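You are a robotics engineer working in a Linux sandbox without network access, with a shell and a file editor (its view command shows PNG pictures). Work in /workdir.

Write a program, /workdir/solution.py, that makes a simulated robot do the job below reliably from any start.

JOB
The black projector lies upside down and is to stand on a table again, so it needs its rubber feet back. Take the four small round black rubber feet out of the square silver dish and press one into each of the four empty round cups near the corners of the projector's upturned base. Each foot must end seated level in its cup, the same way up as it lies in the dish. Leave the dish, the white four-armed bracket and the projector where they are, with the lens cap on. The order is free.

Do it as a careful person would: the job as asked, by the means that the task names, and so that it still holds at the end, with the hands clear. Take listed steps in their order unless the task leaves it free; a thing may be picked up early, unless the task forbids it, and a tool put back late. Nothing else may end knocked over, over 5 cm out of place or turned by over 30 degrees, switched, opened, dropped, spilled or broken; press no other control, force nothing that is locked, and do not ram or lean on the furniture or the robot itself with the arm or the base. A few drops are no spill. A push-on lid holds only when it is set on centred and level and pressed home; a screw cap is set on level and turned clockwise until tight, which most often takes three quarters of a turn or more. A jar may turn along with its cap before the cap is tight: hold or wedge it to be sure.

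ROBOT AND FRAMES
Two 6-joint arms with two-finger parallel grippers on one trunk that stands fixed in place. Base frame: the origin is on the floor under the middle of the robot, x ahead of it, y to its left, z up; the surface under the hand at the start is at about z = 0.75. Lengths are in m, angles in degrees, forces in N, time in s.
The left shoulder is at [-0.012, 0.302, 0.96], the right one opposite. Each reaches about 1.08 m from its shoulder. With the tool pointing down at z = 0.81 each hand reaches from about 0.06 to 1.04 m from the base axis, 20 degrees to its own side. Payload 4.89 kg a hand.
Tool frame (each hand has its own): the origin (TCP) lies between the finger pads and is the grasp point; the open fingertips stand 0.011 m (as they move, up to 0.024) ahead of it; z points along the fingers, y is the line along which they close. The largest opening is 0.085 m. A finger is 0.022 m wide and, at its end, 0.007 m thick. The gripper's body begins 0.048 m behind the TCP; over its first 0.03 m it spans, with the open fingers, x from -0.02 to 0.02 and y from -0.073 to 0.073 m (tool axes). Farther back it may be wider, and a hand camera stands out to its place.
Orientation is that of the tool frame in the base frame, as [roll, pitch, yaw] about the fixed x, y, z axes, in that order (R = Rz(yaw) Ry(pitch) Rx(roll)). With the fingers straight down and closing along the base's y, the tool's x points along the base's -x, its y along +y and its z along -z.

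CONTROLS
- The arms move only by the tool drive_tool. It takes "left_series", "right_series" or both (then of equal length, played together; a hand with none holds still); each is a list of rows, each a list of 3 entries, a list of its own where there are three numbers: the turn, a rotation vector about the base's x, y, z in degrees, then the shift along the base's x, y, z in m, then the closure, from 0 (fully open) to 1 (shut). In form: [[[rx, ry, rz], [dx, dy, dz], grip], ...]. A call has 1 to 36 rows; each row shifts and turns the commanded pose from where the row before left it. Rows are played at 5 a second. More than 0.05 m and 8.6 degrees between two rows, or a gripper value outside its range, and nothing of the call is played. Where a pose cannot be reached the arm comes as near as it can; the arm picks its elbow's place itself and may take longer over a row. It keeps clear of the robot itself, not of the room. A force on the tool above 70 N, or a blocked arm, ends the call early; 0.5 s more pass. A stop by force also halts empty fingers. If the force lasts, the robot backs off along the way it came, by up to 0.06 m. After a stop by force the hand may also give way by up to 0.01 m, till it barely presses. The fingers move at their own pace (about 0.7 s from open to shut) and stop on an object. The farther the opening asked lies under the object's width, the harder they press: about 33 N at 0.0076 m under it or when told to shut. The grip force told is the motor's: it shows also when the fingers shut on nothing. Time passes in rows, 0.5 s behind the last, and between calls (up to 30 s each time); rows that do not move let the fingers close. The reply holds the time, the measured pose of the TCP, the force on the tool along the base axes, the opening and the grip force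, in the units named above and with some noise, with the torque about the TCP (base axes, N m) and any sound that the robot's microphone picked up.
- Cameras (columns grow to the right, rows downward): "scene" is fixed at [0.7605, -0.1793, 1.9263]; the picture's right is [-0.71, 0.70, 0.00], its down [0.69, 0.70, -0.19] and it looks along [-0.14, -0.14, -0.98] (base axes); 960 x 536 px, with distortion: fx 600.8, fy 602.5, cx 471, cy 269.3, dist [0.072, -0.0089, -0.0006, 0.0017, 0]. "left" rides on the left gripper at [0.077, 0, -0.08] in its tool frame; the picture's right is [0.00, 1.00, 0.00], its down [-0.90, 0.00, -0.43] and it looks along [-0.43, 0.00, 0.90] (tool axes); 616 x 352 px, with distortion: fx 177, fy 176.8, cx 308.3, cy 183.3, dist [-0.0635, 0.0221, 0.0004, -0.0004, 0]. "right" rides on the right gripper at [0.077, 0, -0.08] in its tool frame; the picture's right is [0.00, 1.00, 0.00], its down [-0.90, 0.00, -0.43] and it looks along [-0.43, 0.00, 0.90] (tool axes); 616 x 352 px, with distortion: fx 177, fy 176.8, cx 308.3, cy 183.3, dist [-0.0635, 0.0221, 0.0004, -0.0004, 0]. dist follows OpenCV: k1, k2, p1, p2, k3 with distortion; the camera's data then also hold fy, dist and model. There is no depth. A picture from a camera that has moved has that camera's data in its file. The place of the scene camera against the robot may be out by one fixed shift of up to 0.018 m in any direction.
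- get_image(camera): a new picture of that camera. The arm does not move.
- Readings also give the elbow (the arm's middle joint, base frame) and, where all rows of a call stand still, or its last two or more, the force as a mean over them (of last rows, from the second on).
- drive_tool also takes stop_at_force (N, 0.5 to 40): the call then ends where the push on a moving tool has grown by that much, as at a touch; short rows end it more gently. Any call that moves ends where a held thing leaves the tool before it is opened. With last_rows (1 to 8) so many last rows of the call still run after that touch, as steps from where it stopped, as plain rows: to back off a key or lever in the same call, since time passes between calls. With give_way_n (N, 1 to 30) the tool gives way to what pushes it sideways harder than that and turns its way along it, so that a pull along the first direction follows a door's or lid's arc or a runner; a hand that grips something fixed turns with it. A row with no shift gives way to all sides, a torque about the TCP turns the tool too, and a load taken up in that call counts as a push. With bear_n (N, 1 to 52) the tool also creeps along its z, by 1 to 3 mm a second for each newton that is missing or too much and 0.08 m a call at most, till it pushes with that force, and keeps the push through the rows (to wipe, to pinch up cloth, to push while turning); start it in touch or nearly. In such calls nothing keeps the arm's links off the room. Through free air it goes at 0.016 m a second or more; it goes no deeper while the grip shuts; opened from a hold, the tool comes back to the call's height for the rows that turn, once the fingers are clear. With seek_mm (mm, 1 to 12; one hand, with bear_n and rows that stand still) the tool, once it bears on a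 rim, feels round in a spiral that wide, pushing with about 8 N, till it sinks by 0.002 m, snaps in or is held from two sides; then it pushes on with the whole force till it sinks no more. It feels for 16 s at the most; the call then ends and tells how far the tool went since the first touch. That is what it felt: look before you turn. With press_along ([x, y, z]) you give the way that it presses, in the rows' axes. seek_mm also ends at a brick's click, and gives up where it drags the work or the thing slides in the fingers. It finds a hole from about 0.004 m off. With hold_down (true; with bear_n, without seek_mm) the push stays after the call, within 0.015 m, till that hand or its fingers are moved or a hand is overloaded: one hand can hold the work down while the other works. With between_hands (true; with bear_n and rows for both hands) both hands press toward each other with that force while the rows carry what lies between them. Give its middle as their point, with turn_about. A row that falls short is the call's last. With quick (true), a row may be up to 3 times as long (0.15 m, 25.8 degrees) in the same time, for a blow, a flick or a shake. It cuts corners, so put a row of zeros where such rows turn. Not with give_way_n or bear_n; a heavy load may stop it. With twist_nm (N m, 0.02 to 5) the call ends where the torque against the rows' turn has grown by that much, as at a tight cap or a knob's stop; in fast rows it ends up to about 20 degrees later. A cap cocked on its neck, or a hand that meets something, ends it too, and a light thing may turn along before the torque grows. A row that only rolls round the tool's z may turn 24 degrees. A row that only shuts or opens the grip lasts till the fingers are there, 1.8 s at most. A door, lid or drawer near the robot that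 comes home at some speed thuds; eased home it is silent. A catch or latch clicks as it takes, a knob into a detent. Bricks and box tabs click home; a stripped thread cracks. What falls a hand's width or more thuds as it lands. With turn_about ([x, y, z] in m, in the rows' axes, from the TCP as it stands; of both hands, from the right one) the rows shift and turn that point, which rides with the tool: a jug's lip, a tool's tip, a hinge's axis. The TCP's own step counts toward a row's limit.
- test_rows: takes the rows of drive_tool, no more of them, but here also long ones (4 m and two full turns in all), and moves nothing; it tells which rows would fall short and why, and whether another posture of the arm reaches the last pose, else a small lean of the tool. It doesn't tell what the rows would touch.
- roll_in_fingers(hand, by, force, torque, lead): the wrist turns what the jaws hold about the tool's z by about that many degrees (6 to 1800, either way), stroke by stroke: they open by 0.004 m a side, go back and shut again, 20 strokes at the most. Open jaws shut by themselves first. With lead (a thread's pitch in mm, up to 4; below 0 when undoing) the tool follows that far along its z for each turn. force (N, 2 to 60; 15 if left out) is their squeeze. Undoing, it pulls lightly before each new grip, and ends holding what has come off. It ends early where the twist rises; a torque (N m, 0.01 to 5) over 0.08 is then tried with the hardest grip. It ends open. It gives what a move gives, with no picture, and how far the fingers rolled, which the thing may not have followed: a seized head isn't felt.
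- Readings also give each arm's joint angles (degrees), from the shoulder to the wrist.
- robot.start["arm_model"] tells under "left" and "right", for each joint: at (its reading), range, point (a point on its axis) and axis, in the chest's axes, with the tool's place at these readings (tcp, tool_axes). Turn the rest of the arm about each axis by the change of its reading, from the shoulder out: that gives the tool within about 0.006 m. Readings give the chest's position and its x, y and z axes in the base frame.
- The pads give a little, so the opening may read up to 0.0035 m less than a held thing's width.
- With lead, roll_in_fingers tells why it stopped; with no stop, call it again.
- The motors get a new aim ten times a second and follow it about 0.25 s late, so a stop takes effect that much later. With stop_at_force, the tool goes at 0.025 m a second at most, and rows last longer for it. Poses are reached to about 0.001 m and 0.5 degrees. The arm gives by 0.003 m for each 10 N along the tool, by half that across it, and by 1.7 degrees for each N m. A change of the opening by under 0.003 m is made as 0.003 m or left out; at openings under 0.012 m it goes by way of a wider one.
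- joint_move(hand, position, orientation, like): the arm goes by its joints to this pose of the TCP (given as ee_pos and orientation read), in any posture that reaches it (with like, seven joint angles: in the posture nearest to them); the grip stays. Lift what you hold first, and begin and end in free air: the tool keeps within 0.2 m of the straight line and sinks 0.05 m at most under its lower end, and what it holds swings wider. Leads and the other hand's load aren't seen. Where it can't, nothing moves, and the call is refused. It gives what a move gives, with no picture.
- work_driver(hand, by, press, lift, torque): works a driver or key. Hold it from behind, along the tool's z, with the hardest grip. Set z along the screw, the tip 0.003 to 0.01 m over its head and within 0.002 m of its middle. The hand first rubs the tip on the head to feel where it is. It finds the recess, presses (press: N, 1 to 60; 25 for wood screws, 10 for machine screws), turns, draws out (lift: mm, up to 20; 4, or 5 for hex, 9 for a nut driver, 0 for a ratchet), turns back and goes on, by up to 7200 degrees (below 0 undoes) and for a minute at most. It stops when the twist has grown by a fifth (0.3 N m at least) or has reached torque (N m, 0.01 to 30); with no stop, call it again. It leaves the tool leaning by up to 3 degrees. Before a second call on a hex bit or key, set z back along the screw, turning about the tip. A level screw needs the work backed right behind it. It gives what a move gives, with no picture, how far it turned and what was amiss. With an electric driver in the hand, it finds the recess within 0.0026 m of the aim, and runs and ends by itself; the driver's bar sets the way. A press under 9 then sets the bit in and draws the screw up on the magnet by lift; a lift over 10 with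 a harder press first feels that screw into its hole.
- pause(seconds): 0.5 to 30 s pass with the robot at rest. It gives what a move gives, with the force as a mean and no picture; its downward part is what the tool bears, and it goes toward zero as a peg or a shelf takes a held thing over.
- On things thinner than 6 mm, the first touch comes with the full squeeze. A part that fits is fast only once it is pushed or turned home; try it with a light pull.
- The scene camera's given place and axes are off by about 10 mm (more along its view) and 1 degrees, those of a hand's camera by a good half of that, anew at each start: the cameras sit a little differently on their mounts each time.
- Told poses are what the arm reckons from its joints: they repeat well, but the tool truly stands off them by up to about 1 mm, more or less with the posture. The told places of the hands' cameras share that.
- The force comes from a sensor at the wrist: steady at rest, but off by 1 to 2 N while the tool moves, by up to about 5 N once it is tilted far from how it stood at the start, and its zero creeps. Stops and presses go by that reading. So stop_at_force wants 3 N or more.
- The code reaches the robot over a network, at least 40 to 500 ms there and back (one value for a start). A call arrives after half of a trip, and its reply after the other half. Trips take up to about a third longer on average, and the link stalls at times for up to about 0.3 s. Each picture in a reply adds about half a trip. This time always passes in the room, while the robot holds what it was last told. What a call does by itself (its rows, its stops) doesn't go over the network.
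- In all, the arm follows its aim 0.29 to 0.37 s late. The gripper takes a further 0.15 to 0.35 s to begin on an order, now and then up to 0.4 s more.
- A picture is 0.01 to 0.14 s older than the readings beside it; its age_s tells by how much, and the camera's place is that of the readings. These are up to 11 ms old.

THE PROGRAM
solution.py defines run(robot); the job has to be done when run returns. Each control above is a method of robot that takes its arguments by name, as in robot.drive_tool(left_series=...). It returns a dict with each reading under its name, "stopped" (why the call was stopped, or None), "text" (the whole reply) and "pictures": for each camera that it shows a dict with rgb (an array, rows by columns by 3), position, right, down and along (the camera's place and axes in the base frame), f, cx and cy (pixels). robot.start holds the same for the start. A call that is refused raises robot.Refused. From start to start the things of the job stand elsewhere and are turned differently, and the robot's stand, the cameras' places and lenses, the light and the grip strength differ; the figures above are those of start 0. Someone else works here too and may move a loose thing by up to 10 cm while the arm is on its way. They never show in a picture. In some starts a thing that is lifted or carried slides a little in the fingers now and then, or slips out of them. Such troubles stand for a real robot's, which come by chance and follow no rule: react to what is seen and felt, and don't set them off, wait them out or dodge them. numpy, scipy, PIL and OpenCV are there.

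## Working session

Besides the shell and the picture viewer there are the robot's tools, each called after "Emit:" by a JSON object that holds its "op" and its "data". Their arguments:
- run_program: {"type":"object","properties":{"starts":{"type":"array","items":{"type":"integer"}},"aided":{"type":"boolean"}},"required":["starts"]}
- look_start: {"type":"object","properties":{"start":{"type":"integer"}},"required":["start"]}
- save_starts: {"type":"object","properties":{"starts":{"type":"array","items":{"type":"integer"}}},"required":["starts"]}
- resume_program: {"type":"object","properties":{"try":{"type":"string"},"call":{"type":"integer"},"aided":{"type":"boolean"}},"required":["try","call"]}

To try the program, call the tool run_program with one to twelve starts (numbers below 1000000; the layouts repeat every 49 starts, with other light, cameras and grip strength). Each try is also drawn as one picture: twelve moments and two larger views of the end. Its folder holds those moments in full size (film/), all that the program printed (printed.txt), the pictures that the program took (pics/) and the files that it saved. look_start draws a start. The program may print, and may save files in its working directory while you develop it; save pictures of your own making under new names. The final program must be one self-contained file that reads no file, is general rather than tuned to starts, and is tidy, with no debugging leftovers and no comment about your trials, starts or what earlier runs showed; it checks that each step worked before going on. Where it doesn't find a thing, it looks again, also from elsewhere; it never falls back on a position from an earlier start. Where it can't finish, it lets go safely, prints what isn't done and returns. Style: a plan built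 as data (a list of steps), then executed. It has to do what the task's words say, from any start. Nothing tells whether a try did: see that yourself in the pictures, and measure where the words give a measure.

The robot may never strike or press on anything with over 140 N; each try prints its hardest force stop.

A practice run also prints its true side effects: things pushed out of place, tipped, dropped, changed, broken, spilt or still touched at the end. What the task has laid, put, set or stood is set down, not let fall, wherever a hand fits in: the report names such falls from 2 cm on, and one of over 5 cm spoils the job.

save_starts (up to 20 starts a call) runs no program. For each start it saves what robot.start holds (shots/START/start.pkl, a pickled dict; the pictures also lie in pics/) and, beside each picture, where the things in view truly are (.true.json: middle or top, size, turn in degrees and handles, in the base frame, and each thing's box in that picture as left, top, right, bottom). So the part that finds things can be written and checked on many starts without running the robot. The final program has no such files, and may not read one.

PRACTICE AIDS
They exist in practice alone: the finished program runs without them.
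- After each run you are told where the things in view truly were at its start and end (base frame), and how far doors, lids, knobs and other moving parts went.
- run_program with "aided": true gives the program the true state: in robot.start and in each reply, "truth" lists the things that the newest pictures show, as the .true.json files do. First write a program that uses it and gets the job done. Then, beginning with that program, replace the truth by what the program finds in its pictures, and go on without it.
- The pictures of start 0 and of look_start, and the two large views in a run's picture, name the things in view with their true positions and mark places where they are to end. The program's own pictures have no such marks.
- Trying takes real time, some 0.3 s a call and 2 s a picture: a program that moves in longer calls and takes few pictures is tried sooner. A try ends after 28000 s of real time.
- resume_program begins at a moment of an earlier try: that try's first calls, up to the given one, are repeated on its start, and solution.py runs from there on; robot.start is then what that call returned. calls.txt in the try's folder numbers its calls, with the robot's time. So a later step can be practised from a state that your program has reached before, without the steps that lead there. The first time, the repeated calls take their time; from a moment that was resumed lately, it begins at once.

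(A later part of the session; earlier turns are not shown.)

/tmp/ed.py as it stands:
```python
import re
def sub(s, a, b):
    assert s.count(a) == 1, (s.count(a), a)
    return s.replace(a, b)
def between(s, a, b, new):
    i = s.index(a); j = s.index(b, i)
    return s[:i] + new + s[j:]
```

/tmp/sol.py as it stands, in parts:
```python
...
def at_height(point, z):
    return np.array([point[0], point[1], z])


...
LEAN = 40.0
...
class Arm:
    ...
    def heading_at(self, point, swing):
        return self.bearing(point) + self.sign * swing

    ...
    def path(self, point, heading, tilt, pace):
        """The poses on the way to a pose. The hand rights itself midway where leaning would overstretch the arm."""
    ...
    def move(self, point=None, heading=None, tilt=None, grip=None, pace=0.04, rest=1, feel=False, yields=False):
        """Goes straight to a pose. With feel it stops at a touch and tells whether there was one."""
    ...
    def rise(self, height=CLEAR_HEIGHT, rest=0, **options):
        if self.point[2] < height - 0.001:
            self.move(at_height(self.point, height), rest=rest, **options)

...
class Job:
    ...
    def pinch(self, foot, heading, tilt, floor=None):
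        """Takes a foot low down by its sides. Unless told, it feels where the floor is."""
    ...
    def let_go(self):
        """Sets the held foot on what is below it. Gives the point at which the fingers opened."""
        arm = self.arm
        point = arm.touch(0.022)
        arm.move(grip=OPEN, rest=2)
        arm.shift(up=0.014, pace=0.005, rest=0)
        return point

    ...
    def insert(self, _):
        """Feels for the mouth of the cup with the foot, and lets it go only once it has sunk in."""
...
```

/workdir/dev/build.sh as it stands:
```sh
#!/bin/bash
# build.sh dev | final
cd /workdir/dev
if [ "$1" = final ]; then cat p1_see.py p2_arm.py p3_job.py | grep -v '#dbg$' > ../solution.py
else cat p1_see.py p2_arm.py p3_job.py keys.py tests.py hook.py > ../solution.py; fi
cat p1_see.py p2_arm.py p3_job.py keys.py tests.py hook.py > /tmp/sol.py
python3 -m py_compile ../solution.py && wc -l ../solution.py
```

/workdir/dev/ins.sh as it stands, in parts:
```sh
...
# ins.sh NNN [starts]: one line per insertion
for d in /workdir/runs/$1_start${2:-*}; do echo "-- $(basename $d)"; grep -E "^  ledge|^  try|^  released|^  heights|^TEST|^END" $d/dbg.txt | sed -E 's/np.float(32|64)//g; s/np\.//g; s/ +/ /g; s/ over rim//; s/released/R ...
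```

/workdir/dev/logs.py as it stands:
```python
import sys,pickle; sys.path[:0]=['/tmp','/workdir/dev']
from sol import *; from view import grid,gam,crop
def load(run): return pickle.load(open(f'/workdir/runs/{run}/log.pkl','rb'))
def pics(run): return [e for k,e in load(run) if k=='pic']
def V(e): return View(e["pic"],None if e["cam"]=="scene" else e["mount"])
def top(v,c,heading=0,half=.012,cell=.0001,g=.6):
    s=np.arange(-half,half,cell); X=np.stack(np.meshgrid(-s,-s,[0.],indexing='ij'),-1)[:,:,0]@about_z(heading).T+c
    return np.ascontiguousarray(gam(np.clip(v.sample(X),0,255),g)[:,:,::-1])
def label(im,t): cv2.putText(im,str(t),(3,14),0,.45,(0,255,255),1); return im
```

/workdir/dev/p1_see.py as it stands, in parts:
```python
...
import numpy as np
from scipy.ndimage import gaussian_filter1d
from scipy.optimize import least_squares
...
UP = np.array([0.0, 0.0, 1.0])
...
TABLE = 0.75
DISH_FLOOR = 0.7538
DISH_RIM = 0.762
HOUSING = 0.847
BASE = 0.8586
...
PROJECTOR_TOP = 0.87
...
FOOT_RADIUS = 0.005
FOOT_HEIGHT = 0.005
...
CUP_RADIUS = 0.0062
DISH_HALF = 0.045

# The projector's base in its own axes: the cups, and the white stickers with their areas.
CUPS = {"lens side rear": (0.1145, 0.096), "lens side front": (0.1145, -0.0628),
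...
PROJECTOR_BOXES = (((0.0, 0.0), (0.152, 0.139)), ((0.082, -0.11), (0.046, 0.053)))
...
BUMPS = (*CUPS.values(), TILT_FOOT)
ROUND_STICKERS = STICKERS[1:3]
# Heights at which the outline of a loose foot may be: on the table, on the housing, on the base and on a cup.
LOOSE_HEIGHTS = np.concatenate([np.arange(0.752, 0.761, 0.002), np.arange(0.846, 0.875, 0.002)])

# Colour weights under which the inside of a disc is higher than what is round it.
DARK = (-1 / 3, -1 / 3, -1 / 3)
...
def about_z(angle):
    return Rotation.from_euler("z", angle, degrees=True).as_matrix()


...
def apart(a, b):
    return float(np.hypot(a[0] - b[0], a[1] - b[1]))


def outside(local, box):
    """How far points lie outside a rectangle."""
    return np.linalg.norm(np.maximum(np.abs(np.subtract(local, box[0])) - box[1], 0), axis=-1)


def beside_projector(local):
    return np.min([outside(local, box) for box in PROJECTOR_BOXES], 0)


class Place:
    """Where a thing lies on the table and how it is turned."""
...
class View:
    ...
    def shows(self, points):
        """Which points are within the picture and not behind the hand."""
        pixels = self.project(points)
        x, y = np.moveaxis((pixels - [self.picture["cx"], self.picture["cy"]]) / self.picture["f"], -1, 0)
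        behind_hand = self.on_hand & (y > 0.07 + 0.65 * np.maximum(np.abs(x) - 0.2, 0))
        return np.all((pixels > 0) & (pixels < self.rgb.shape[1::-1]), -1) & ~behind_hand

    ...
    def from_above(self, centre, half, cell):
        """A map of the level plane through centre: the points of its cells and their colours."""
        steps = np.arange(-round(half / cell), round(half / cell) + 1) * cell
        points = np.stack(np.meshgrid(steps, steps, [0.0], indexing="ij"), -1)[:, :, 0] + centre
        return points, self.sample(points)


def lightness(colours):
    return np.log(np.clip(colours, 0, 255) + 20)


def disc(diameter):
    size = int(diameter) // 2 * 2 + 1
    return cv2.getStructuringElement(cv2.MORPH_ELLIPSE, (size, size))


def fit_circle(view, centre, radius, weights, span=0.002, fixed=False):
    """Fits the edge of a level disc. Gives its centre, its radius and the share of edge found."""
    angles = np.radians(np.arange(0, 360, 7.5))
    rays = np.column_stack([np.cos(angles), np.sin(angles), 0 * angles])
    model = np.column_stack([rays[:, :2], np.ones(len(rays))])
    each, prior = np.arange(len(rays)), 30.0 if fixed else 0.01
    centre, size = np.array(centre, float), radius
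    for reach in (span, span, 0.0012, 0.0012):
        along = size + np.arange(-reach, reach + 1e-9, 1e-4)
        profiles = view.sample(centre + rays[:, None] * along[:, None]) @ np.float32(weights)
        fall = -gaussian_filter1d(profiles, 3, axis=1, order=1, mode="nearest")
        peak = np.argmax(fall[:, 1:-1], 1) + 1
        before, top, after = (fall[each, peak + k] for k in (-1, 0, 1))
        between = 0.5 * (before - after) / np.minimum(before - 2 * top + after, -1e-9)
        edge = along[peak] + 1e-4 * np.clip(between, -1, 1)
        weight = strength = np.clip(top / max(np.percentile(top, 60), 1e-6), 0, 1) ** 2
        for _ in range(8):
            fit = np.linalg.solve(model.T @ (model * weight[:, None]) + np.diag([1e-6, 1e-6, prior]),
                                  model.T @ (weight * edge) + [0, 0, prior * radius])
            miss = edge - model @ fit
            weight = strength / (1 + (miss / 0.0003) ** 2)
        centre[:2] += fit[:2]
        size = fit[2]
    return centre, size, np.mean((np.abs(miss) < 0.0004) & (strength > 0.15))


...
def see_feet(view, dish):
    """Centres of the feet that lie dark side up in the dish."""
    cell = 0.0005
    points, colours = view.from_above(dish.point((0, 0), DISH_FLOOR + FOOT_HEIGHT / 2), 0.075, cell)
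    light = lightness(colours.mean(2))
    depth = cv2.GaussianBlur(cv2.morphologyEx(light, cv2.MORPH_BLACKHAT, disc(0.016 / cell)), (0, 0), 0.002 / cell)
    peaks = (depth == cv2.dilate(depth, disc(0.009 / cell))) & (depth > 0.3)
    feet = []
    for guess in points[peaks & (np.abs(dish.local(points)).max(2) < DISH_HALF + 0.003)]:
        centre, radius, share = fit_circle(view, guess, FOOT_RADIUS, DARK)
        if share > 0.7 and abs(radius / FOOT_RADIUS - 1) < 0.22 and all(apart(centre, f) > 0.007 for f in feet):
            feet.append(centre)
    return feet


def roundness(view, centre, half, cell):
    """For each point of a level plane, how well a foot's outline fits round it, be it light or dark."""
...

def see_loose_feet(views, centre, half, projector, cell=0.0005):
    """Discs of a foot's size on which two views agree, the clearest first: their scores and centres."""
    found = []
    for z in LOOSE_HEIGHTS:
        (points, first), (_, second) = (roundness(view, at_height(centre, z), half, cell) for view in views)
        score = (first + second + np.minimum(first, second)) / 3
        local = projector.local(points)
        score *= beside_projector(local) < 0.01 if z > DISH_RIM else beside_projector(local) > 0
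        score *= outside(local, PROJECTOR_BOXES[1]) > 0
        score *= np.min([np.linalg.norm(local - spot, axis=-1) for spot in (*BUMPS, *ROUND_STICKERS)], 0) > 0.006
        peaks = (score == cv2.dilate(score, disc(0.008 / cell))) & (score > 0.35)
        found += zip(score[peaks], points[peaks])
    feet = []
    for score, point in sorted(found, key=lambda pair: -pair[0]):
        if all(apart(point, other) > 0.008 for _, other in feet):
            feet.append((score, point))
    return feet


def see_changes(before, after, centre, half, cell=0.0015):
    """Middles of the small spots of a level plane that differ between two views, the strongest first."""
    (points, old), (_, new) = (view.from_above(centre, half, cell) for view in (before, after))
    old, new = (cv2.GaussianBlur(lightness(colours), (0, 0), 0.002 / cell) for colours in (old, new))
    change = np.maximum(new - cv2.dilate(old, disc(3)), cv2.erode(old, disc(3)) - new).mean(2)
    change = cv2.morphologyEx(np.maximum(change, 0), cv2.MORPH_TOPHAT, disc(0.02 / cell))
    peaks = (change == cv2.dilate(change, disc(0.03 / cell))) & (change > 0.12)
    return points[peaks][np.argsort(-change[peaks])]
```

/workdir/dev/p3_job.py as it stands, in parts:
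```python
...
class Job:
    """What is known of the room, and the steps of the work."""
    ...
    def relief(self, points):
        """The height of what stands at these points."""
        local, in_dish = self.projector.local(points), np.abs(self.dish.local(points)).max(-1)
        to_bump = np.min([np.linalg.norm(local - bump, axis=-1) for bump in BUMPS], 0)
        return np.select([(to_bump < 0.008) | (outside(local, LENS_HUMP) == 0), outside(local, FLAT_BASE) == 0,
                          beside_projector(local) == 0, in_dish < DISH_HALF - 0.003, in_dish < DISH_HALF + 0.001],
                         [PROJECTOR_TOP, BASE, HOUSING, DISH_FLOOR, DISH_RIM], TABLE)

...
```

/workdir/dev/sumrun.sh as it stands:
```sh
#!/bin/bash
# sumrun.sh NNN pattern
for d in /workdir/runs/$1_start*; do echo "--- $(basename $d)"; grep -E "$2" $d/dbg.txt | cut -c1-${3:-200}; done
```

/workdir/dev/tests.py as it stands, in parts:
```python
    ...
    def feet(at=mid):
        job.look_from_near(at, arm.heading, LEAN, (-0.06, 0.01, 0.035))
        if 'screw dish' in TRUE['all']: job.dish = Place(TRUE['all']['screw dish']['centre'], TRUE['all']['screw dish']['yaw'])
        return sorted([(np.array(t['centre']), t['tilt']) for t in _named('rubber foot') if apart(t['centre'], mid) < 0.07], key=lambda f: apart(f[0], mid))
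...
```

```bash
cd /workdir; dev/sumrun.sh 021 "FLIP|STOP" 400 | sed -E 's/np.float(32|64)//g; s/np\.//g; s/array//g; s/ +/ /g; s/FLIP //; s/, /,/g' | cut -c1-170
```

```text
--- 021_start24
--- 021_start35
```

```bash
cd /workdir; cat runs/021_start24/dbg.txt runs/021_start35/dbg.txt | cut -c1-160; head -8 runs/020_start24/dbg.txt | cut -c1-160
```

```text
grip floor -2.1 up 0.2 0.0104 24.4
held [-0.1  0.2  1.9] true ([-0.2, 0.3, 2.3], 0)
grip floor -2.1 up 0.4 0.0104 23.5
held [0.3 0.1 1.7] true ([0.4, -0.2, 2.3], 0)
grip floor -2.1 up 0.1 0.006 0.0
grip floor -1.1 up 0.2 0.0104 23.7
held [-0.3 -0.   0.9] true ([-0.0, 0.1, 1.6], 0)
grip floor -1.3 up 0.6 0.0104 24.0
held [0.3 0.2 0.7] true ([0.6, -0.2, 1.2], 0)
grip floor -1.6 up 0.5 0.006 0.2
grip floor -2.3 up 0.5 0.0104 24.3
held [-0.3  0.2  1.8] true ([-0.4, 0.1, 2.3], 0)
grip floor -2.2 up 0.6 0.0104 23.8
held [0.3 0.4 1.6] true ([0.4, 0.3, 2.1], 0)
grip floor -2.3 up 0.4 0.0104 24.0
held [-0.1  0.1  1.9] true ([0.3, 0.0, 2.8], 0)
grip floor -2.3 up 0.4 0.0104 23.2
held [-0.   0.3  1.9] true ([0.2, 0.4, 2.5], 1)
```

```bash
cd /workdir; cat > /tmp/a.py <<'E'
import sys; sys.path.insert(0,'/workdir/dev')
from logs import *
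for s in (24,35):
    for e in pics(f'021_start{s}')[1:]:
        print(s,e['clock'],e['point'],[(t['centre'][:2]) for t in e['truth'] if 'rubber' in t['name']])
E
python3 /tmp/a.py; tail -12 runs/021_start35/calls.txt | tr '\n' ';'
```

```text
24 16.8 [ 0.5858 -0.0913  0.7889] [[0.648, -0.068], [0.612, -0.068], [0.648, -0.032], [0.612, -0.032]]
24 44.0 [ 0.5858 -0.0913  0.7891] [[0.612, -0.068], [0.648, -0.032], [0.612, -0.032]]
24 73.4 [ 0.5861 -0.0911  0.7896] [[0.648, -0.032], [0.612, -0.032]]
35 17.1 [ 0.5882 -0.0441  0.7896] [[0.648, -0.018], [0.612, -0.018], [0.648, 0.018], [0.612, 0.018]]
35 44.5 [ 0.5881 -0.0442  0.7898] [[0.612, -0.018], [0.648, 0.018], [0.612, 0.018]]
35 72.5 [ 0.5883 -0.0442  0.7892] [[0.648, 0.018], [0.612, 0.018]]
40 72.5 s drive_tool;41 72.6 s get_image;42 73.7 s drive_tool;43 75.0 s drive_tool;44 76.4 s drive_tool;45 78.3 s drive_tool;46 79.2 s drive_tool;47 80.4 s drive_tool;48 83.2 s drive_tool;49 84.2 s drive_tool;50 85.4 s drive_tool;51 87.1 s drive_tool;
```

```bash
cd /workdir; cat > /tmp/e1.py <<'E'
exec(open('/tmp/ed.py').read())
p='/workdir/dev/tests.py'; s=open(p).read()
s=between(s,"    for k in range(3):","    h = arm.heading_at(mid, 95)",'''    for k in range(6):
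        F = feet()
        if len(F) < 2: break
        try: job.pinch(F[0][0], h, LEAN)
        except Trouble: continue
        arm.rise(0.775); arm.move(at_height(mid + [0.03 * k, -0.3, 0], 0.77)); job.let_go(); arm.rise(0.79)
''')
open(p,'w').write(s)
E
python3 /tmp/e1.py; dev/build.sh dev
```

```text
1278 ../solution.py
```

Emit:
{"op": "run_program", "data": {"starts": [24,35], "aided": true}}

```text
start 24: the program ran to its end; ended at 1029 s after 733 calls; force stops 0; side effects: none; picture: runs/022_start24/film.png
truly, at the start (base frame, m): lens side rear foot cup top [1.013, -0.041, 0.865], turned -110.0 degrees; lens side front foot cup top [0.864, 0.012, 0.865], turned -110.0 degrees; vent side rear foot cup top [1.091, 0.174, 0.865], turned -110.0 degrees; vent side front foot cup top [0.942, 0.228, 0.865], turned -110.0 degrees; screw dish middle [0.63, -0.05, 0.756], turned -90.0 degrees; projector middle [0.962, 0.099, 0.81], turned -110.0 degrees; lens cap middle [0.788, 0.075, 0.822], turned -110.0 degrees; ceiling bracket middle [1.256, -0.29, 0.775], turned -90.0 degrees
truly, at the end (base frame, m): lens side rear foot cup top [1.013, -0.041, 0.865], turned -110.0 degrees; lens side front foot cup top [0.864, 0.012, 0.865], turned -110.0 degrees; vent side rear foot cup top [1.091, 0.174, 0.865], turned -110.0 degrees; rubber foot middle [0.617, -0.041, 0.756], turned -128.0 degrees; vent side front foot cup top [0.942, 0.228, 0.865], turned -110.0 degrees; screw dish middle [0.635, -0.048, 0.756], turned -91.0 degrees; projector middle [0.962, 0.099, 0.81], turned -110.0 degrees; lens cap middle [0.788, 0.075, 0.822], turned -110.0 degrees; ceiling bracket middle [1.256, -0.29, 0.775], turned -90.0 degrees; focus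 ring middle [0.797, 0.071, 0.822], turned to 20.0 degrees (shut 0.0, open 120.0); tilt foot middle [0.866, 0.116, 0.857], turned -110.0 degrees
truly, parts that move: focus ring turns from 0 (shut) to 120 (open) degrees: 20 at the start, 20 to 20 on the way, 20 at the end; outer pliers handle turns from 0 (shut) to 172 (open) degrees: -0 at the start, -0 to -0 on the way, -0 at the end; inner pliers handle turns from 0 (shut) to 172 (open) degrees: -0 at the start, -0 to -0 on the way, -0 at the end

start 35: the program ran to its end; ended at 955 s after 657 calls; force stops 0; side effects: none; picture: runs/022_start35/film.png
truly, at the start (base frame, m): lens side rear foot cup top [1.083, 0.263, 0.865], turned -9.0 degrees; lens side front foot cup top [1.057, 0.106, 0.865], turned -9.0 degrees; vent side rear foot cup top [0.858, 0.3, 0.865], turned -9.0 degrees; vent side front foot cup top [0.832, 0.144, 0.865], turned -9.0 degrees; screw dish middle [0.63, 0.0, 0.756], turned -90.0 degrees; projector middle [0.955, 0.187, 0.81], turned -9.0 degrees; lens cap middle [1.01, 0.02, 0.822], turned -9.0 degrees; ceiling bracket middle [1.256, -0.24, 0.775], turned -90.0 degrees; dust filter middle [0.819, 0.239, 0.817], turned -9.0 degrees
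truly, at the end (base frame, m): lens side rear foot cup top [1.083, 0.263, 0.865], turned -9.0 degrees; lens side front foot cup top [1.057, 0.106, 0.865], turned -9.0 degrees; vent side rear foot cup top [0.858, 0.3, 0.865], turned -9.0 degrees; rubber foot middle [0.626, 0.005, 0.759], turned -140.0 degrees; vent side front foot cup top [0.832, 0.144, 0.865], turned -9.0 degrees; screw dish middle [0.63, -0.002, 0.756], turned -87.0 degrees; projector middle [0.955, 0.187, 0.81], turned -9.0 degrees; lens cap middle [1.01, 0.02, 0.822], turned -9.0 degrees; ceiling bracket middle [1.256, -0.24, 0.775], turned -90.0 degrees; tilt foot middle [0.955, 0.09, 0.857], turned -9.0 degrees; dust filter middle [0.819, 0.239, 0.817], turned -9.0 degrees; focus ring middle [1.011, 0.03, 0.822], turned to 20.0 degrees (shut 0.0, open 120.0)
truly, parts that move: focus ring turns from 0 (shut) to 120 (open) degrees: 20 at the start, 20 to 20 on the way, 20 at the end; outer pliers handle turns from 0 (shut) to 172 (open) degrees: -0 at the start, -0 to -0 on the way, -0 at the end; inner pliers handle turns from 0 (shut) to 172 (open) degrees: -0 at the start, -0 to -0 on the way, -0 at the end
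```

```bash
cd /workdir; dev/sumrun.sh 022 "FLIP|STOP" 400 | sed -E 's/np.float(32|64)//g; s/np\.//g; s/array//g; s/ +/ /g; s/FLIP //; s/, /,/g' | cut -c1-170
```

```text
--- 022_start24
A from 0 0.1 0.01 held ([0.2,-0.2,3.0],0) ([2.9,0.2,0.8],85) down 6.1 open ([3.2,-0.2,-1.1],90) end [(([-2.,2.]),90)]
A from 90 -0.0 0.01 held ([-1.4,-0.2,4.9],90) ([3.9,0.1,3.0],159) down 0.7 open ([4.8,0.0,1.5],180) end [(([-6.,7.]),180)]
B from 180 0.1 0.01 held ([-0.7,-0.6,2.8],180) ([2.4,-0.5,1.1],95) down 6.1 open ([2.9,-0.5,-1.0],90) end [(([-8.,11.]),90)]
B from 90 -0.1 0.01 held ([-0.6,-0.2,5.8],90) ([4.7,-0.3,3.1],21) down 1.0 open ([6.6,-0.4,2.2],0) end [(([-12.,18.]),0)]
C from 0 -0.1 0.01 held ([-3.9,-0.2,2.1],0) ([2.5,0.1,4.5],85) down 6.4 open ([10.2,2.9,-4.1],180) end [(([-11.,9.]),180)]
C from 180 -0.0 0.0104 held ([-4.1,0.3,1.8],180) ([1.5,0.3,4.8],95) down 6.3 open ([1.5,2.7,-1.1],90) end [(([-5.,2.]),90)]
D from 90 -0.1 0.01 held ([-1.9,-0.0,5.7],90) ([3.9,-0.9,4.5],21) down 0.3 open ([5.2,-0.3,3.0],0) end [(([-9.,8.]),0)]
D from 0 0.2 0.01 held ([-1.0,0.1,1.7],0) ([2.1,-0.1,1.2],91) down 8.3 open ([2.2,-0.1,-3.4],90) end [(([-2.,4.]),90)]
E from 90 -0.2 0.01 held ([-1.7,-0.3,5.1],90) ([3.9,0.2,3.5],159) down 0.2 open ([4.8,-0.3,2.1],180) end [(([-6.,9.]),180)]
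E from 180 0.1 0.01 held ([-0.8,-0.0,1.9],180) ([1.8,0.2,0.6],103) down 4.3 open ([2.8,-0.4,0.8],90) end [(([-8.,12.]),90)]
A from 90 0.0 0.01 held ([-2.1,-0.0,4.6],90) ([3.8,-0.0,3.3],21) down 0.4 open ([6.4,-2.7,2.8],0) end [(([-11.,20.]),0)]
A from 0 0.3 0.01 held ([-0.4,0.1,1.8],0) ([2.1,-0.5,1.7],85) down 6.1 open ([2.8,-0.8,-1.2],90) end [(([-1.,3.]),90)]
B from 90 0.2 0.01 held ([-1.5,0.0,4.9],90) ([3.9,0.0,4.3],159) down 0.1 open ([4.7,-0.1,1.8],180) end [(([-4.,8.]),180)]
B from 180 0.1 0.01 held ([-1.4,0.2,1.6],180) ([2.6,-0.1,1.3],95) down 6.0 open ([9.1,-0.2,-4.1],0) end [(([-11.,17.]),0)]
C from 0 0.1 0.01 held ([-3.0,-0.1,2.5],0) ([2.2,0.2,3.8],85) down 6.2 open ([2.3,-1.1,-1.1],90) end [(([-2.,5.]),90)]
C from 90 0.1 0.0104 held ([-1.1,0.0,5.1],90) ([4.6,-0.3,3.8],159) down 0.5 open ([5.3,-0.9,1.6],180) end [(([-5.,11.]),180)]
D from 180 0.1 0.0104 held ([-1.2,-0.4,1.4],179) ([1.7,-0.1,1.1],89) down 8.5 open ([9.4,0.1,-6.4],0) end [(([-6.,6.]),0)]
D from 0 -0.1 0.01 held ([-0.8,0.1,2.8],0) ([2.2,-0.4,0.6],91) down 8.6 open ([-6.0,2.7,-6.3],0) end [(([-5.,1.]),0)]
E from 0 0.1 0.0104 held ([-1.0,-0.2,2.8],0) ([2.6,-0.3,2.0],77) down 3.6 open ([2.6,0.4,1.3],90) end [(([-8.,4.]),90)]
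E from 90 0.2 0.01 held ([-0.8,-0.7,4.6],90) ([4.0,-0.4,3.2],159) down 0.8 open ([5.1,1.4,1.2],180) end [(([-13.,9.]),180)]
--- 022_start35
A from 0 0.5 0.01 held ([0.3,0.6,1.9],0) ([1.6,0.9,-0.6],85) down 6.6 open ([2.5,0.1,-1.9],90) end [(([-2.,2.]),90)]
A from 90 0.4 0.0104 held ([-1.5,0.4,5.1],90) ([3.8,1.2,2.2],159) down 0.9 open ([4.6,0.8,0.9],180) end [(([-7.,6.]),180)]
B from 180 0.4 0.01 held ([-1.1,0.8,2.0],180) ([1.6,0.6,0.6],95) down 6.6 open ([9.4,-0.4,-4.9],0) end [(([-14.,15.]),0)]
B from 0 0.5 0.01 held ([-1.0,0.6,1.8],0) ([1.4,0.3,1.0],85) down 6.5 open ([2.0,1.0,-1.8],90) end [(([-3.,2.]),90)]
C from 90 0.5 0.01 held ([-1.4,0.1,4.4],90) ([3.8,0.5,2.9],159) down 0.7 open ([4.9,0.4,1.0],180) end [(([-8.,7.]),180)]
C from 180 0.3 0.01 held ([-2.9,0.1,2.1],179) ([1.5,0.9,3.0],94) down 6.6 open ([2.3,1.7,-1.7],90) end [(([-13.,10.]),90)]
D from 90 0.4 0.01 held ([-1.8,0.9,4.5],90) ([4.4,0.9,2.9],21) down 0.6 open ([6.9,4.2,1.2],0) end [(([-22.,14.]),0)]
D from 0 0.5 0.01 held ([-0.7,0.2,1.5],0) ([2.5,0.8,0.2],91) down 8.6 open ([1.7,1.5,-3.9],90) end [(([-3.,1.]),90)]
E from 90 0.3 0.01 held ([-2.6,1.0,5.4],91) ([4.0,1.3,3.4],160) down 0.6 open ([5.1,0.8,1.3],180) end [(([-8.,6.]),180)]
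E from 180 0.7 0.01 held ([-0.4,0.7,0.9],179) ([1.6,0.5,1.0],102) down 3.9 open ([1.8,0.7,0.6],90) end [(([-10.,8.]),90)]
A from 90 0.4 0.01 held ([-1.0,0.7,5.1],90) ([3.8,0.3,2.8],21) down 1.2 open ([5.3,0.8,1.6],0) end [(([-15.,13.]),0)]
A from 0 0.7 0.01 held ([0.0,0.1,1.7],0) ([0.9,0.7,-0.4],85) down 6.4 open ([2.2,1.2,-1.8],90) end [(([-2.,1.]),90)]
B from 90 0.7 0.01 held ([-0.5,0.6,3.8],90) ([3.4,-0.0,1.9],159) down 1.6 open ([4.9,0.3,-0.1],180) end [(([-6.,6.]),180)]
B from 180 0.5 0.01 held ([-2.1,0.2,1.4],180) ([1.7,0.7,0.5],95) down 6.2 open ([9.4,0.6,-4.6],0) end [(([-14.,14.]),0)]
C from 0 0.4 0.01 held ([-2.6,0.5,2.3],2) ([1.5,0.9,2.7],85) down 6.5 open ([2.5,0.3,-1.8],90) end [(([-4.,4.]),90)]
C from 90 0.6 0.01 held ([-0.9,0.1,4.4],90) ([4.0,0.7,2.0],159) down 1.1 open ([4.4,0.7,0.6],180) end [(([-8.,8.]),180)]
D from 180 0.8 0.01 held ([-0.4,0.9,1.4],180) ([1.3,0.4,0.1],89) down 8.3 open ([-5.6,1.0,-6.9],180) end [(([-6.,4.]),180)]
D from 180 0.6 0.01 held ([-1.8,0.6,1.5],180) ([1.5,1.2,0.8],89) down 8.3 open ([1.0,-0.7,-3.6],90) end [(([-7.,6.]),90)]
E from 90 0.5 0.0104 held ([-1.0,0.6,4.3],90) ([4.4,0.8,2.5],21) down 1.0 open ([5.6,0.6,1.8],0) end [(([-12.,11.]),0)]
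E from 0 0.6 0.01 held ([-1.6,0.7,2.3],0) ([1.9,0.9,1.3],77) down 3.7 open ([2.6,-1.0,1.0],90) end [(([-4.,5.]),90)]
```

```bash
cd /workdir
cat > /tmp/e1.py <<'E'
exec(open('/tmp/ed.py').read())
p='/workdir/dev/p1_see.py'; s=open(p).read()
s=between(s,"# Heights at which the outline","# Colour weights",'''# Heights at which the outline of a foot on the projector may be: on the housing, on the base and on a cup.
LOOSE_HEIGHTS = np.arange(0.846, 0.875, 0.002)
# The ways a foot's axis may point: it lies flat or stands on its edge.
LIES = np.array([UP] + [[np.cos(turn), np.sin(turn), 0.0] for turn in np.radians(range(0, 180, 15))])

''')
s=between(s,"def see_loose_feet(","def see_changes(",'''def peaks(values, reach, least):
    """Where a map is at its highest within reach, and over a least value."""
    return (values == cv2.dilate(values, disc(2 * reach))) & (values > least)


def see_feet_on_projector(views, centre, half, projector, cell=0.0005):
    """Discs of a foot's size on which two views agree: their scores, centres and axes."""
    for z in LOOSE_HEIGHTS if beside_projector(projector.local(centre)) < 1.5 * half else ():
        (points, first), (_, second) = (roundness(view, at_height(centre, z), half, cell) for view in views)
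        local = projector.local(points)
        to_lookalike = np.min([np.linalg.norm(local - spot, axis=-1) for spot in (*BUMPS, *ROUND_STICKERS)], 0)
        score = (first + second + np.minimum(first, second)) / 3
        score *= (beside_projector(local) < 0.005) & (outside(local, PROJECTOR_BOXES[1]) > 0) & (to_lookalike > 0.006)
        best = peaks(score, 0.004 / cell, 0.35)
        yield from ((value, point - 0.001 * UP, UP) for value, point in zip(score[best], points[best]))


def silhouette(view, floor, axis, cell):
    """The near face and the side of a foot that rests on a point, as they show in a map of the level plane there."""
    centre = floor + (FOOT_HEIGHT / 2 if axis[2] else FOOT_RADIUS) * UP
    axis = axis if axis @ (view.position - centre) > 0 else -axis
    turns = np.radians(range(0, 360, 15))
    rim = FOOT_RADIUS * np.column_stack([np.cos(turns), np.sin(turns)]) @ null_space([axis]).T
    rays = centre + np.vstack([rim + axis * FOOT_HEIGHT / 2, rim - axis * FOOT_HEIGHT / 2]) - view.position
    outline = (view.position - floor + rays * (floor[2] - view.position[2]) / rays[:, 2:])[:, 1::-1]
    size = round(0.016 / cell)
    face, whole = (cv2.fillConvexPoly(np.zeros((2 * size + 1,) * 2, np.float32),
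                                      cv2.convexHull(np.int32(16 * (corners / cell + size))), 1, shift=4)
                   for corners in (outline[:len(rim)], outline))
    return face, whole - face


def standing_out(view, floor, half, cell, relief):
    """How the colours of a patch of plain ground differ from its usual one, and where that ground shows."""
    points, colours = view.from_above(floor, half, cell)
    rays = (view.position - points) / (view.position - points)[..., 2:]
    ground = view.shows(points) & np.all([relief(points + rays * up) < floor[2] + up + 0.001
                                          for up in (0, 0.005, 0.01, 0.05, 0.09)], 0) & (relief(points) == floor[2])
    light = lightness(colours)
    usual = np.median(light[ground], 0) if ground.any() else light
    return points, (light - usual) * ground[..., None], ground


def fit_foot(views, floor, relief, cell=0.0005):
    """The foot that best explains what stands out near a point of plain ground: its score, centre and axis."""
    scores, near = [], slice(round(0.014 / cell), -round(0.014 / cell))
    for view in views:
        points, odd, ground = standing_out(view, floor, 0.02, cell, relief)
        if ground[near, near].mean() > 0.5:
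            maps = []
            for axis in LIES:
                parts = silhouette(view, floor, axis, cell)
                window = cv2.dilate(sum(parts), disc(0.008 / cell))
                explained = sum(np.square(cv2.filter2D(odd, -1, part)).sum(2) / (part.sum() + 10) for part in parts)
                maps.append(explained / cv2.filter2D(np.square(odd).sum(2) + 0.01, -1, window))
            scores.append(np.array(maps)[:, near, near])
    if not scores:
        return 0.0, floor, UP
    score = np.mean(scores, 0)
    lie, *place = np.unravel_index(score.argmax(), score.shape)
    return score.max(), points[near, near][tuple(place)] + (FOOT_RADIUS if lie else FOOT_HEIGHT / 2) * UP, LIES[lie]


def see_fallen_feet(views, centre, half, relief, cell=0.001):
    """Feet that lie any way up on the table or in the dish: their scores, centres and axes."""
    for z, view in itertools.product((TABLE, DISH_FLOOR), views):
        points, odd, _ = standing_out(view, at_height(centre, z), half + 0.006, cell, relief)
        mark = cv2.morphologyEx(cv2.GaussianBlur(np.linalg.norm(odd, axis=2), (0, 0), 0.002 / cell),
                                cv2.MORPH_TOPHAT, disc(0.02 / cell))
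        best = peaks(mark, 0.008 / cell, 0.12)
        for point in points[best][np.argsort(-mark[best])][:4]:
            yield fit_foot(views, point, relief)


''')
s=sub(s,'''    peaks = (depth == cv2.dilate(depth, disc(0.009 / cell))) & (depth > 0.3)
    feet = []
    for guess in points[peaks & (''','''    feet = []
    for guess in points[peaks(depth, 0.0045 / cell, 0.3) & (''')
s=sub(s,'''    peaks = (change == cv2.dilate(change, disc(0.03 / cell))) & (change > 0.12)
    return points[peaks][np.argsort(-change[peaks])]''','''    best = peaks(change, 0.015 / cell, 0.12)
    return points[best][np.argsort(-change[best])]''')
i=s.index('def peaks('); j=s.index('def see_feet_on_projector'); pk=s[i:j]; s=s[:i]+s[j:]
s=sub(s,'def fit_circle(',pk+'def fit_circle(')
s=sub(s,"from scipy.ndimage","from scipy.linalg import null_space\nfrom scipy.ndimage")
open(p,'w').write(s)
p='/workdir/dev/p3_job.py'; s=open(p).read()
s=sub(s,'''                          beside_projector(local) == 0, in_dish < DISH_HALF - 0.003, in_dish < DISH_HALF + 0.001],
                         [PROJECTOR_TOP, BASE, HOUSING, DISH_FLOOR, DISH_RIM], TABLE)''','''                          beside_projector(local) == 0, in_dish < DISH_HALF + 0.002],
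                         [PROJECTOR_TOP, BASE, HOUSING, np.interp(in_dish, DISH_WALL, (DISH_FLOOR, DISH_RIM))], TABLE)''')
open(p,'w').write(s)
p='/workdir/dev/p1_see.py'; s=open(p).read()
s=sub(s,"DISH_HALF = 0.045\n","DISH_HALF = 0.045\nDISH_WALL = (0.034, 0.043)  # where it begins and ends to rise, from the middle\n")
open(p,'w').write(s)
E
python3 /tmp/e1.py; dev/build.sh dev; cat > dev/t_fallen.py <<'E'
import sys,time; sys.path.insert(0,'/workdir/dev')
from logs import *
class J: relief=Job.relief
rng=np.random.default_rng(0)
for run in sys.argv[1:]:
    P=pics(run); T={}; sets=[]; i=0
    while i<len(P):
        e=P[i]; T.update({t['name']:t for t in e['truth'] or []}); i+=1
        if 'feet' in e['where'] or 'inspect' in e['where'][:3]:
            g=[e]
            if 'inspect' in e['where']: g.append(P[i]); i+=1
            if e['point'][2]<.83: sets.append((g,dict(T)))
    true,false=[],[]; t0=time.time()
    for g,T in sets[:40]:
        j=J(); j.dish=Place(T['screw dish']['centre'][:2]+rng.normal(0,.001,2),T['screw dish']['yaw']); j.projector=Place(T['projector']['centre'],T['projector']['yaw'])
        c=np.mean([e['point'] for e in g],0)+about_z(g[0]['heading'])@[.06,0,0]
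        feet={tuple(t['centre']):t for e in g for t in e['truth'] if 'rubber' in t['name']}.values()
        F=sorted(see_fallen_feet([V(e) for e in g],c,.05,j.relief),key=lambda f:-f[0])
        for t in feet:
            if np.abs(np.array(t['centre'])-c)[:2].max()<.045 and t['centre'][2]<.8:
                m=[f for f in F if apart(f[1],t['centre'])<.009]
                true.append(f"{t['tilt']}:"+(f"{m[0][0]:.2f}{'F' if m[0][2][2] else 'E'}{apart(m[0][1],t['centre'])*1000:.0f}" if m else '-'))
        false+=[round(float(f[0]),2) for f in F if all(apart(f[1],t['centre'])>.012 for t in feet)][:1]
    print(run,len(sets),round(time.time()-t0),'s',' '.join(true)); print('   false',sorted(false)[::-1][:8])
E
python3 dev/t_fallen.py 022_start24 022_start35 019_start8 018_start6 017_start9 017_start11 017_start6 019_start10 2>&1 | cut -c1-400
```

```text
1336 ../solution.py
022_start24 51 18 s 0:0.89F6 0:0.76E4 0:0.89F5 0:0.90F2 0:0.89F5 0:0.88F4 0:0.90F3 0:0.88F5 0:0.90F3 0:0.90F2 0:0.90F2 0:0.89F4 90:0.81E4 90:0.82E4 180:0.58F4 180:0.58F3 90:0.80F4 90:0.80F4 0:0.89F3 0:0.89F3 0:0.89F4 180:0.61F3 180:0.59F3 180:0.50E5 90:0.77E3 90:0.77E3 0:0.90F3 0:0.90F3 0:0.89F4 90:0.80E3 90:0.81E3 180:0.59F4 180:0.59F4 90:0.80F4 90:0.80F4 0:0.89F3 0:0.89F3 0:0.89F5 90:0.80E4 90:0
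   false [0.61, 0.56, 0.54, 0.5, 0.45, 0.43, 0.41, 0.4]
022_start35 50 25 s 0:0.89F5 0:0.88F5 0:0.88F6 0:0.88F6 0:0.88F6 0:0.89F6 0:0.88F6 0:0.89F6 0:0.88F6 0:0.88F6 0:0.88F6 0:0.89F6 90:0.79F7 90:0.79F7 180:0.57F8 180:0.59F8 0:0.88F5 0:0.88F6 0:0.89F6 90:0.78F7 90:0.78F7 180:0.59F8 180:0.61F8 90:0.78F7 90:0.77F7 0:0.87F6 0:0.88F5 0:0.88F6 90:0.77E6 90:0.78E6 180:0.59F8 180:0.60F8 90:0.78F7 90:0.78F7 0:0.87F6 0:0.88F6 0:0.88F6 90:0.77F7 90:0.78F7 180:0
   false [0.57, 0.57, 0.56, 0.55, 0.54, 0.53, 0.53, 0.53]
019_start8 20 27 s 0:0.61F3 0:0.62F2 0:0.61F2 0:0.59F2 0:0.64F2 0:0.65F0 0:0.74F1 90:0.39E7 90:0.39E2 90:0.49F1 90:0.45E1 90:0.56E2 90:0.38E7
   false [0.5, 0.47, 0.47, 0.46, 0.45, 0.45, 0.44, 0.43]
018_start6 25 34 s 180:0.65F2 180:0.38F2 180:0.68F2 180:0.66F2 180:0.66F2 180:0.44F2
   false [0.57, 0.54, 0.5, 0.49, 0.47, 0.47, 0.46, 0.45]
017_start9 0 0 s 
   false []
017_start11 4 7 s 0:0.87F2 0:0.86F1
   false [0.4, 0.37, 0.36, 0.3]
017_start6 0 0 s 
   false []
019_start10 0 0 s 
   false []
```

```bash
cd /workdir; cat >> dev/t_fallen.py <<'E'
E
python3 - <<'E'
s=open('/workdir/dev/t_fallen.py').read()
s=s.replace("rng=np.random","IM={True:[],False:[]}\nrng=np.random")
s=s.replace("        false+=","""        for f in F[:2]:
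            ok=any(apart(f[1],t['centre'])<.009 for t in feet)
            if (ok or f[0]>.42) and not any(apart(f[1],p)<.004 and r==run and k%3 for k,(_,_,p,r) in enumerate(IM[ok])):
                IM[ok].append((f[0],np.hstack([label(top(V(e),at_height(f[1],.752),0,half=.02,cell=.0003,g=.8),f'{run[4:]} {f[0]:.2f}{"F" if f[2][2] else "E"}') for e in (g*2)[:2]]),f[1],run))
        false+=""")
s+="""
L=[x[1] for x in IM[True][:16]]+[x[1] for x in sorted(IM[False],key=lambda x:-x[0])[:12]]
L+=[L[0]*0]*(-len(L)%4)
cv2.imwrite('/tmp/v.png',np.vstack([np.hstack(L[i:i+4]) for i in range(0,len(L),4)]))
"""
open('/workdir/dev/t_fallen.py','w').write(s)
E
python3 dev/t_fallen.py 019_start8 018_start6 017_start11 017_start7 >/dev/null
```

```text
(no output)
```

View /tmp/v.png

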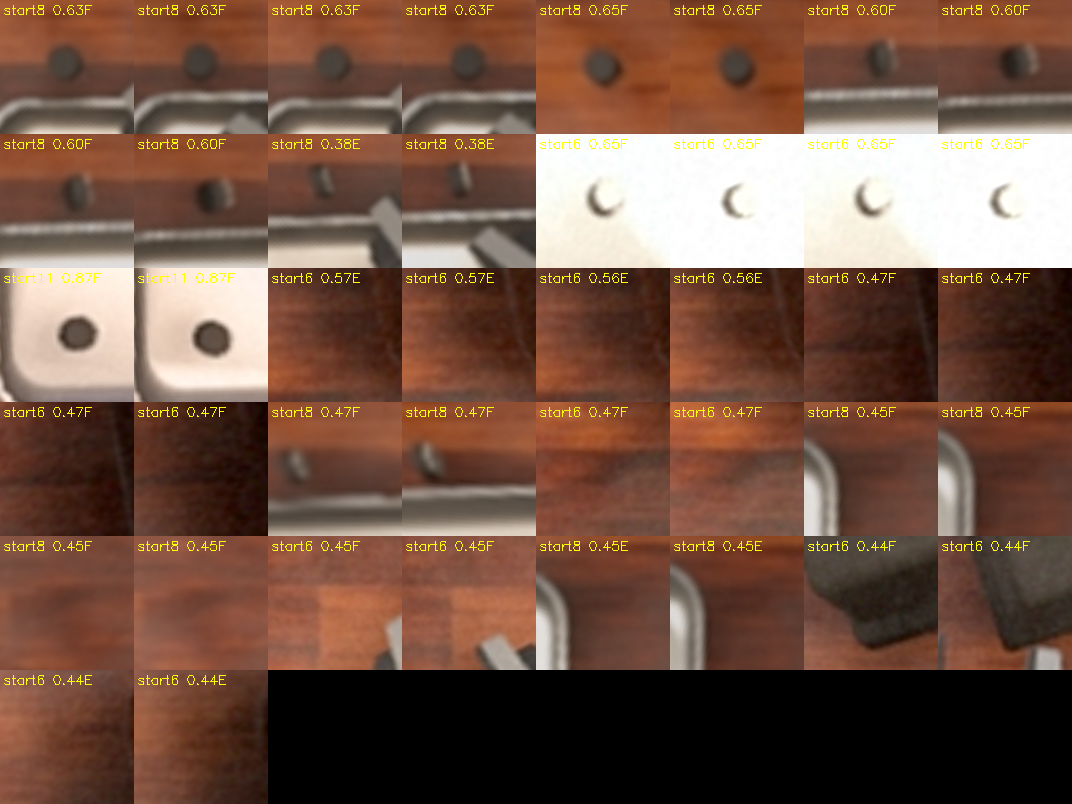

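```bash
cd /workdir; cat > /tmp/e1.py <<'E'
exec(open('/tmp/ed.py').read())
p='/workdir/dev/p1_see.py'; s=open(p).read()
s=between(s,"def standing_out(","def see_changes(",'''def ground_map(view, floor, half, cell, relief):
    """A map of level ground: its points, its tints (which shadows change little), and where it is not hidden."""
    points, colours = view.from_above(floor, half, cell)
    rays = (view.position - points) / (view.position - points)[..., 2:]
    ground = view.shows(points) & (relief(points) == floor[2])
    for up in (0.005, 0.01, 0.05, 0.09):
        ground &= relief(points + rays * up) < floor[2] + up + 0.001
    light = lightness(colours)
    return points, light - 0.7 * light.mean(2, keepdims=True), np.float32(ground)


def fit_foot(views, floor, relief, cell=0.0005):
    """The foot that best explains the tints near a point of plain ground: its score, centre and axis."""
    scores, near = [], (slice(round(0.014 / cell), -round(0.014 / cell)),) * 2
    for view in views:
        points, tints, ground = ground_map(view, floor, 0.02, cell, relief)

        def total(values, mask):
            return cv2.filter2D(values * ground[..., None], -1, mask).reshape(values.shape)[near]

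        def evenness(mask):
            return np.square(total(tints, mask)).sum(2) / (total(ground[..., None], mask)[..., 0] + 1e-3)
        if ground[near].mean() > 0.5:
            scores.append([])
            for axis in LIES:
                face, side = silhouette(view, floor, axis, cell)
                window = cv2.dilate(face + side, disc(0.007 / cell))
                explained = evenness(face) + evenness(side) + evenness(window - face - side) - evenness(window)
                spread = total(np.square(tints), window).sum(2) - evenness(window)
                scores[-1].append(explained / (spread + 0.002 * window.sum()))
    if not scores:
        return 0.0, floor, UP
    score = np.mean(scores, 0)
    lie, *place = np.unravel_index(score.argmax(), score.shape)
    return score.max(), points[near][tuple(place)] + (FOOT_RADIUS if lie else FOOT_HEIGHT / 2) * UP, LIES[lie]


def see_fallen_feet(views, centre, half, relief, cell=0.001):
    """Feet that lie any way up on the table or in the dish: their scores, centres and axes."""
    for z, view in itertools.product((TABLE, DISH_FLOOR), views):
        points, tints, ground = ground_map(view, at_height(centre, z), half + 0.008, cell, relief)
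        spot, round_it = (cv2.GaussianBlur(tints * ground[..., None], (0, 0), blur / cell)
                          / (cv2.GaussianBlur(ground, (0, 0), blur / cell)[..., None] + 1e-6) for blur in (0.0025, 0.008))
        mark = np.linalg.norm(spot - round_it, axis=2) * cv2.erode(ground, disc(0.004 / cell))
        best = peaks(mark, 0.008 / cell, 0.03)
        for point in points[best][np.argsort(-mark[best])][:5]:
            yield fit_foot(views, point, relief)


''')
open(p,'w').write(s)
E
python3 /tmp/e1.py; dev/build.sh dev; python3 dev/t_fallen.py 022_start24 019_start8 018_start6 017_start11 017_start7 018_start12 018_start9 2>&1 | cut -c1-400
```

```text
1343 ../solution.py
022_start24 51 51 s 0:0.86F6 0:0.86F4 0:0.85F5 0:0.87F2 0:0.85F5 0:0.83F4 0:0.86F3 0:0.84F5 0:0.86F3 0:0.86F2 0:0.86F2 0:0.86F4 90:0.77E3 90:0.78E4 180:0.60F4 180:0.59F3 90:0.74F4 90:0.73F4 0:0.86F3 0:0.86F3 0:0.87F4 180:0.61F3 180:0.60F3 180:0.50F4 90:0.70E3 90:0.71E3 0:0.87F3 0:0.86F3 0:0.87F4 90:0.74E3 90:0.76E3 180:0.60F4 180:0.59F4 90:0.73F4 90:0.73F4 0:0.86F3 0:0.86F3 0:0.86F4 90:0.74E4 90:0
   false [0.54, 0.5, 0.49, 0.49, 0.49, 0.48, 0.46, 0.45]
019_start8 20 79 s 0:0.53F3 0:0.55F3 0:0.54F2 0:0.58F2 0:0.56F2 0:0.73F1 0:0.69F1 90:0.32E1 90:0.47E1 90:1.00F4 90:1.79F4 90:0.32E1 90:0.38E2
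   false [0.86, 0.54, 0.31, 0.3, 0.3, 0.3, 0.3, 0.29]
018_start6 25 110 s 180:0.61F2 180:0.34F2 180:0.65F2 180:0.62F2 180:0.64F2 180:0.39F2
   false [5.58, 3.4, 3.18, 0.73, 0.61, 0.42, 0.37, 0.35]
017_start11 4 22 s 0:0.82F2 0:0.80F1
   false [0.67, 0.33, 0.3, 0.26]
017_start7 0 0 s 
   false []
018_start12 19 83 s 
   false [9.41, 6.34, 2.4, 0.33, 0.33, 0.31, 0.28, 0.28]
018_start9 13 49 s 180:0.37E1 180:0.39F2
   false [0.62, 0.53, 0.41, 0.36, 0.35, 0.32, 0.3, 0.26]
```

```bash
cd /workdir; cat > /tmp/e1.py <<'E'
exec(open('/tmp/ed.py').read())
p='/workdir/dev/p1_see.py'; s=open(p).read()
s=between(s,"def silhouette(","def ground_map(",'''def silhouette(view, floor, axis):
    """The near face and the side of a foot that rests on a point, as they show in a millimetre map of the ground."""
    centre = floor + (FOOT_HEIGHT / 2 if axis[2] else FOOT_RADIUS) * UP
    axis = axis if axis @ (view.position - centre) > 0 else -axis
    turns = np.radians(range(0, 360, 15))
    rim = FOOT_RADIUS * np.column_stack([np.cos(turns), np.sin(turns)]) @ null_space([axis]).T
    rays = centre + np.vstack([rim + axis * FOOT_HEIGHT / 2, rim - axis * FOOT_HEIGHT / 2]) - view.position
    outline = (view.position - floor + rays * (floor[2] - view.position[2]) / rays[:, 2:])[:, 1::-1]
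    face, whole = (cv2.fillConvexPoly(np.zeros((165, 165)), cv2.convexHull(np.int32(corners / 0.0002 + 82.5)), 1)
                   for corners in (outline[:len(rim)], outline))
    return [cv2.GaussianBlur(part, (0, 0), 4)[2::5, 2::5] for part in (face, whole - face)]


''')
s=between(s,"def ground_map(","def see_changes(",'''def ground_map(view, floor, half, relief):
    """A millimetre map of level ground: its points, its tints (which shadows change little), and where it shows."""
    points, colours = view.from_above(floor, half, 0.001)
    rays = (view.position - points) / (view.position - points)[..., 2:]
    ground = view.shows(points) & (relief(points) == floor[2])
    for up in (0.005, 0.01, 0.05, 0.09):
        ground &= relief(points + rays * up) < floor[2] + up + 0.001
    light = lightness(colours.astype(float))
    return points, light - 0.7 * light.mean(2, keepdims=True), ground.astype(float)


def fit_foot(views, floor, relief):
    """The foot that best explains the tints near a point of plain ground: its score, centre and axis."""
    scores = []
    for view in views:
        points, tints, ground = ground_map(view, floor, 0.022, relief)
        patches = np.lib.stride_tricks.sliding_window_view(np.dstack([tints, ground]), (33, 33), (0, 1))
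        for axis in LIES if ground[16:-16, 16:-16].mean() > 0.5 else ():
            face, side = silhouette(view, floor, axis)
            window = cv2.dilate(face + side, disc(7)) > 0.5
            seen, shown = np.split(patches[..., window], [3], axis=2)
            model = np.array([face[window], side[window]])
            seen, model = ((values - (values * shown).sum(-1, keepdims=True) / (shown.sum(-1, keepdims=True) + 1e-6))
                           * shown for values in (seen, model))
            overlap = model @ seen.swapaxes(2, 3)
            explained = overlap * np.linalg.solve(model @ model.swapaxes(2, 3) + 0.1 * np.eye(2), overlap)
            scores.append(explained.sum((2, 3)) / (np.square(seen).sum((2, 3)) + 0.002 * window.sum())
                          * np.minimum(1, shown.mean((2, 3)) / 0.8) ** 2)
    if not scores:
        return 0.0, floor, UP
    score = np.reshape(scores, (-1, len(LIES), 13, 13)).mean(0)
    lie, row, column = np.unravel_index(score.argmax(), score.shape)
    return score.max(), points[16 + row, 16 + column] + (FOOT_RADIUS if lie else FOOT_HEIGHT / 2) * UP, LIES[lie]


def see_fallen_feet(views, centre, half, relief):
    """Feet that lie any way up on the table or in the dish: their scores, centres and axes."""
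    for z, view in itertools.product((TABLE, DISH_FLOOR), views):
        points, tints, ground = ground_map(view, at_height(centre, z), half + 0.008, relief)
        spot, round_it = (cv2.GaussianBlur(tints * ground[..., None], (0, 0), blur)
                          / (cv2.GaussianBlur(ground, (0, 0), blur)[..., None] + 1e-6) for blur in (2.5, 8))
        mark = np.linalg.norm(spot - round_it, axis=2) * cv2.erode(ground, disc(4))
        best = peaks(mark, 8, 0.03)
        for point in points[best][np.argsort(-mark[best])][:5]:
            yield fit_foot(views, point, relief)


''')
open(p,'w').write(s)
E
python3 /tmp/e1.py; dev/build.sh dev; python3 dev/t_fallen.py 022_start24 019_start8 018_start6 017_start11 018_start12 018_start9 2>&1 | cut -c1-400
```

```text
1339 ../solution.py
022_start24 51 13 s 0:0.92F6 0:0.78E4 0:0.89E4 0:0.92F2 0:0.90F5 0:0.91F5 0:0.92F2 0:0.90F5 0:0.92F2 0:0.92F2 0:0.92F2 0:0.92F4 90:0.88E3 90:0.88E3 180:0.78F4 180:0.73F4 90:0.84E4 90:0.82E4 0:0.91F4 0:0.91E4 0:0.90F4 180:0.78F3 180:0.74F4 180:0.70F4 90:0.83E3 90:0.83E3 0:0.91F4 0:0.91F4 0:0.92F4 90:0.82E3 90:0.84E4 180:0.76F4 180:0.71F4 90:0.84F4 90:0.84F4 0:0.90F3 0:0.90E3 0:0.90F5 90:0.81E3 90:0
   false [0.56, 0.56, 0.56, 0.56, 0.54, 0.54, 0.53, 0.53]
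019_start8 20 18 s 0:0.64F3 0:0.68F3 0:0.67F2 0:0.72F2 0:0.69F2 0:0.85F2 0:0.81F1 90:0.44E1 90:0.59E1 90:0.56E1 90:0.52E1 90:0.46E1 90:0.47E1
   false [0.41, 0.38, 0.37, 0.36, 0.36, 0.36, 0.35, 0.35]
018_start6 25 22 s 180:0.78F2 180:0.45F2 180:0.77F2 180:0.75F2 180:0.76F1 180:0.55F2
   false [0.57, 0.48, 0.43, 0.42, 0.41, 0.41, 0.4, 0.4]
017_start11 4 4 s 0:0.85F1 0:0.89F0
   false [0.48, 0.38, 0.36, 0.35]
018_start12 19 16 s 
   false [0.48, 0.44, 0.44, 0.43, 0.4, 0.39, 0.37, 0.37]
018_start9 13 12 s 180:0.51F2 180:0.56F2
   false [0.5, 0.5, 0.48, 0.44, 0.37, 0.36, 0.35, 0.34]
```

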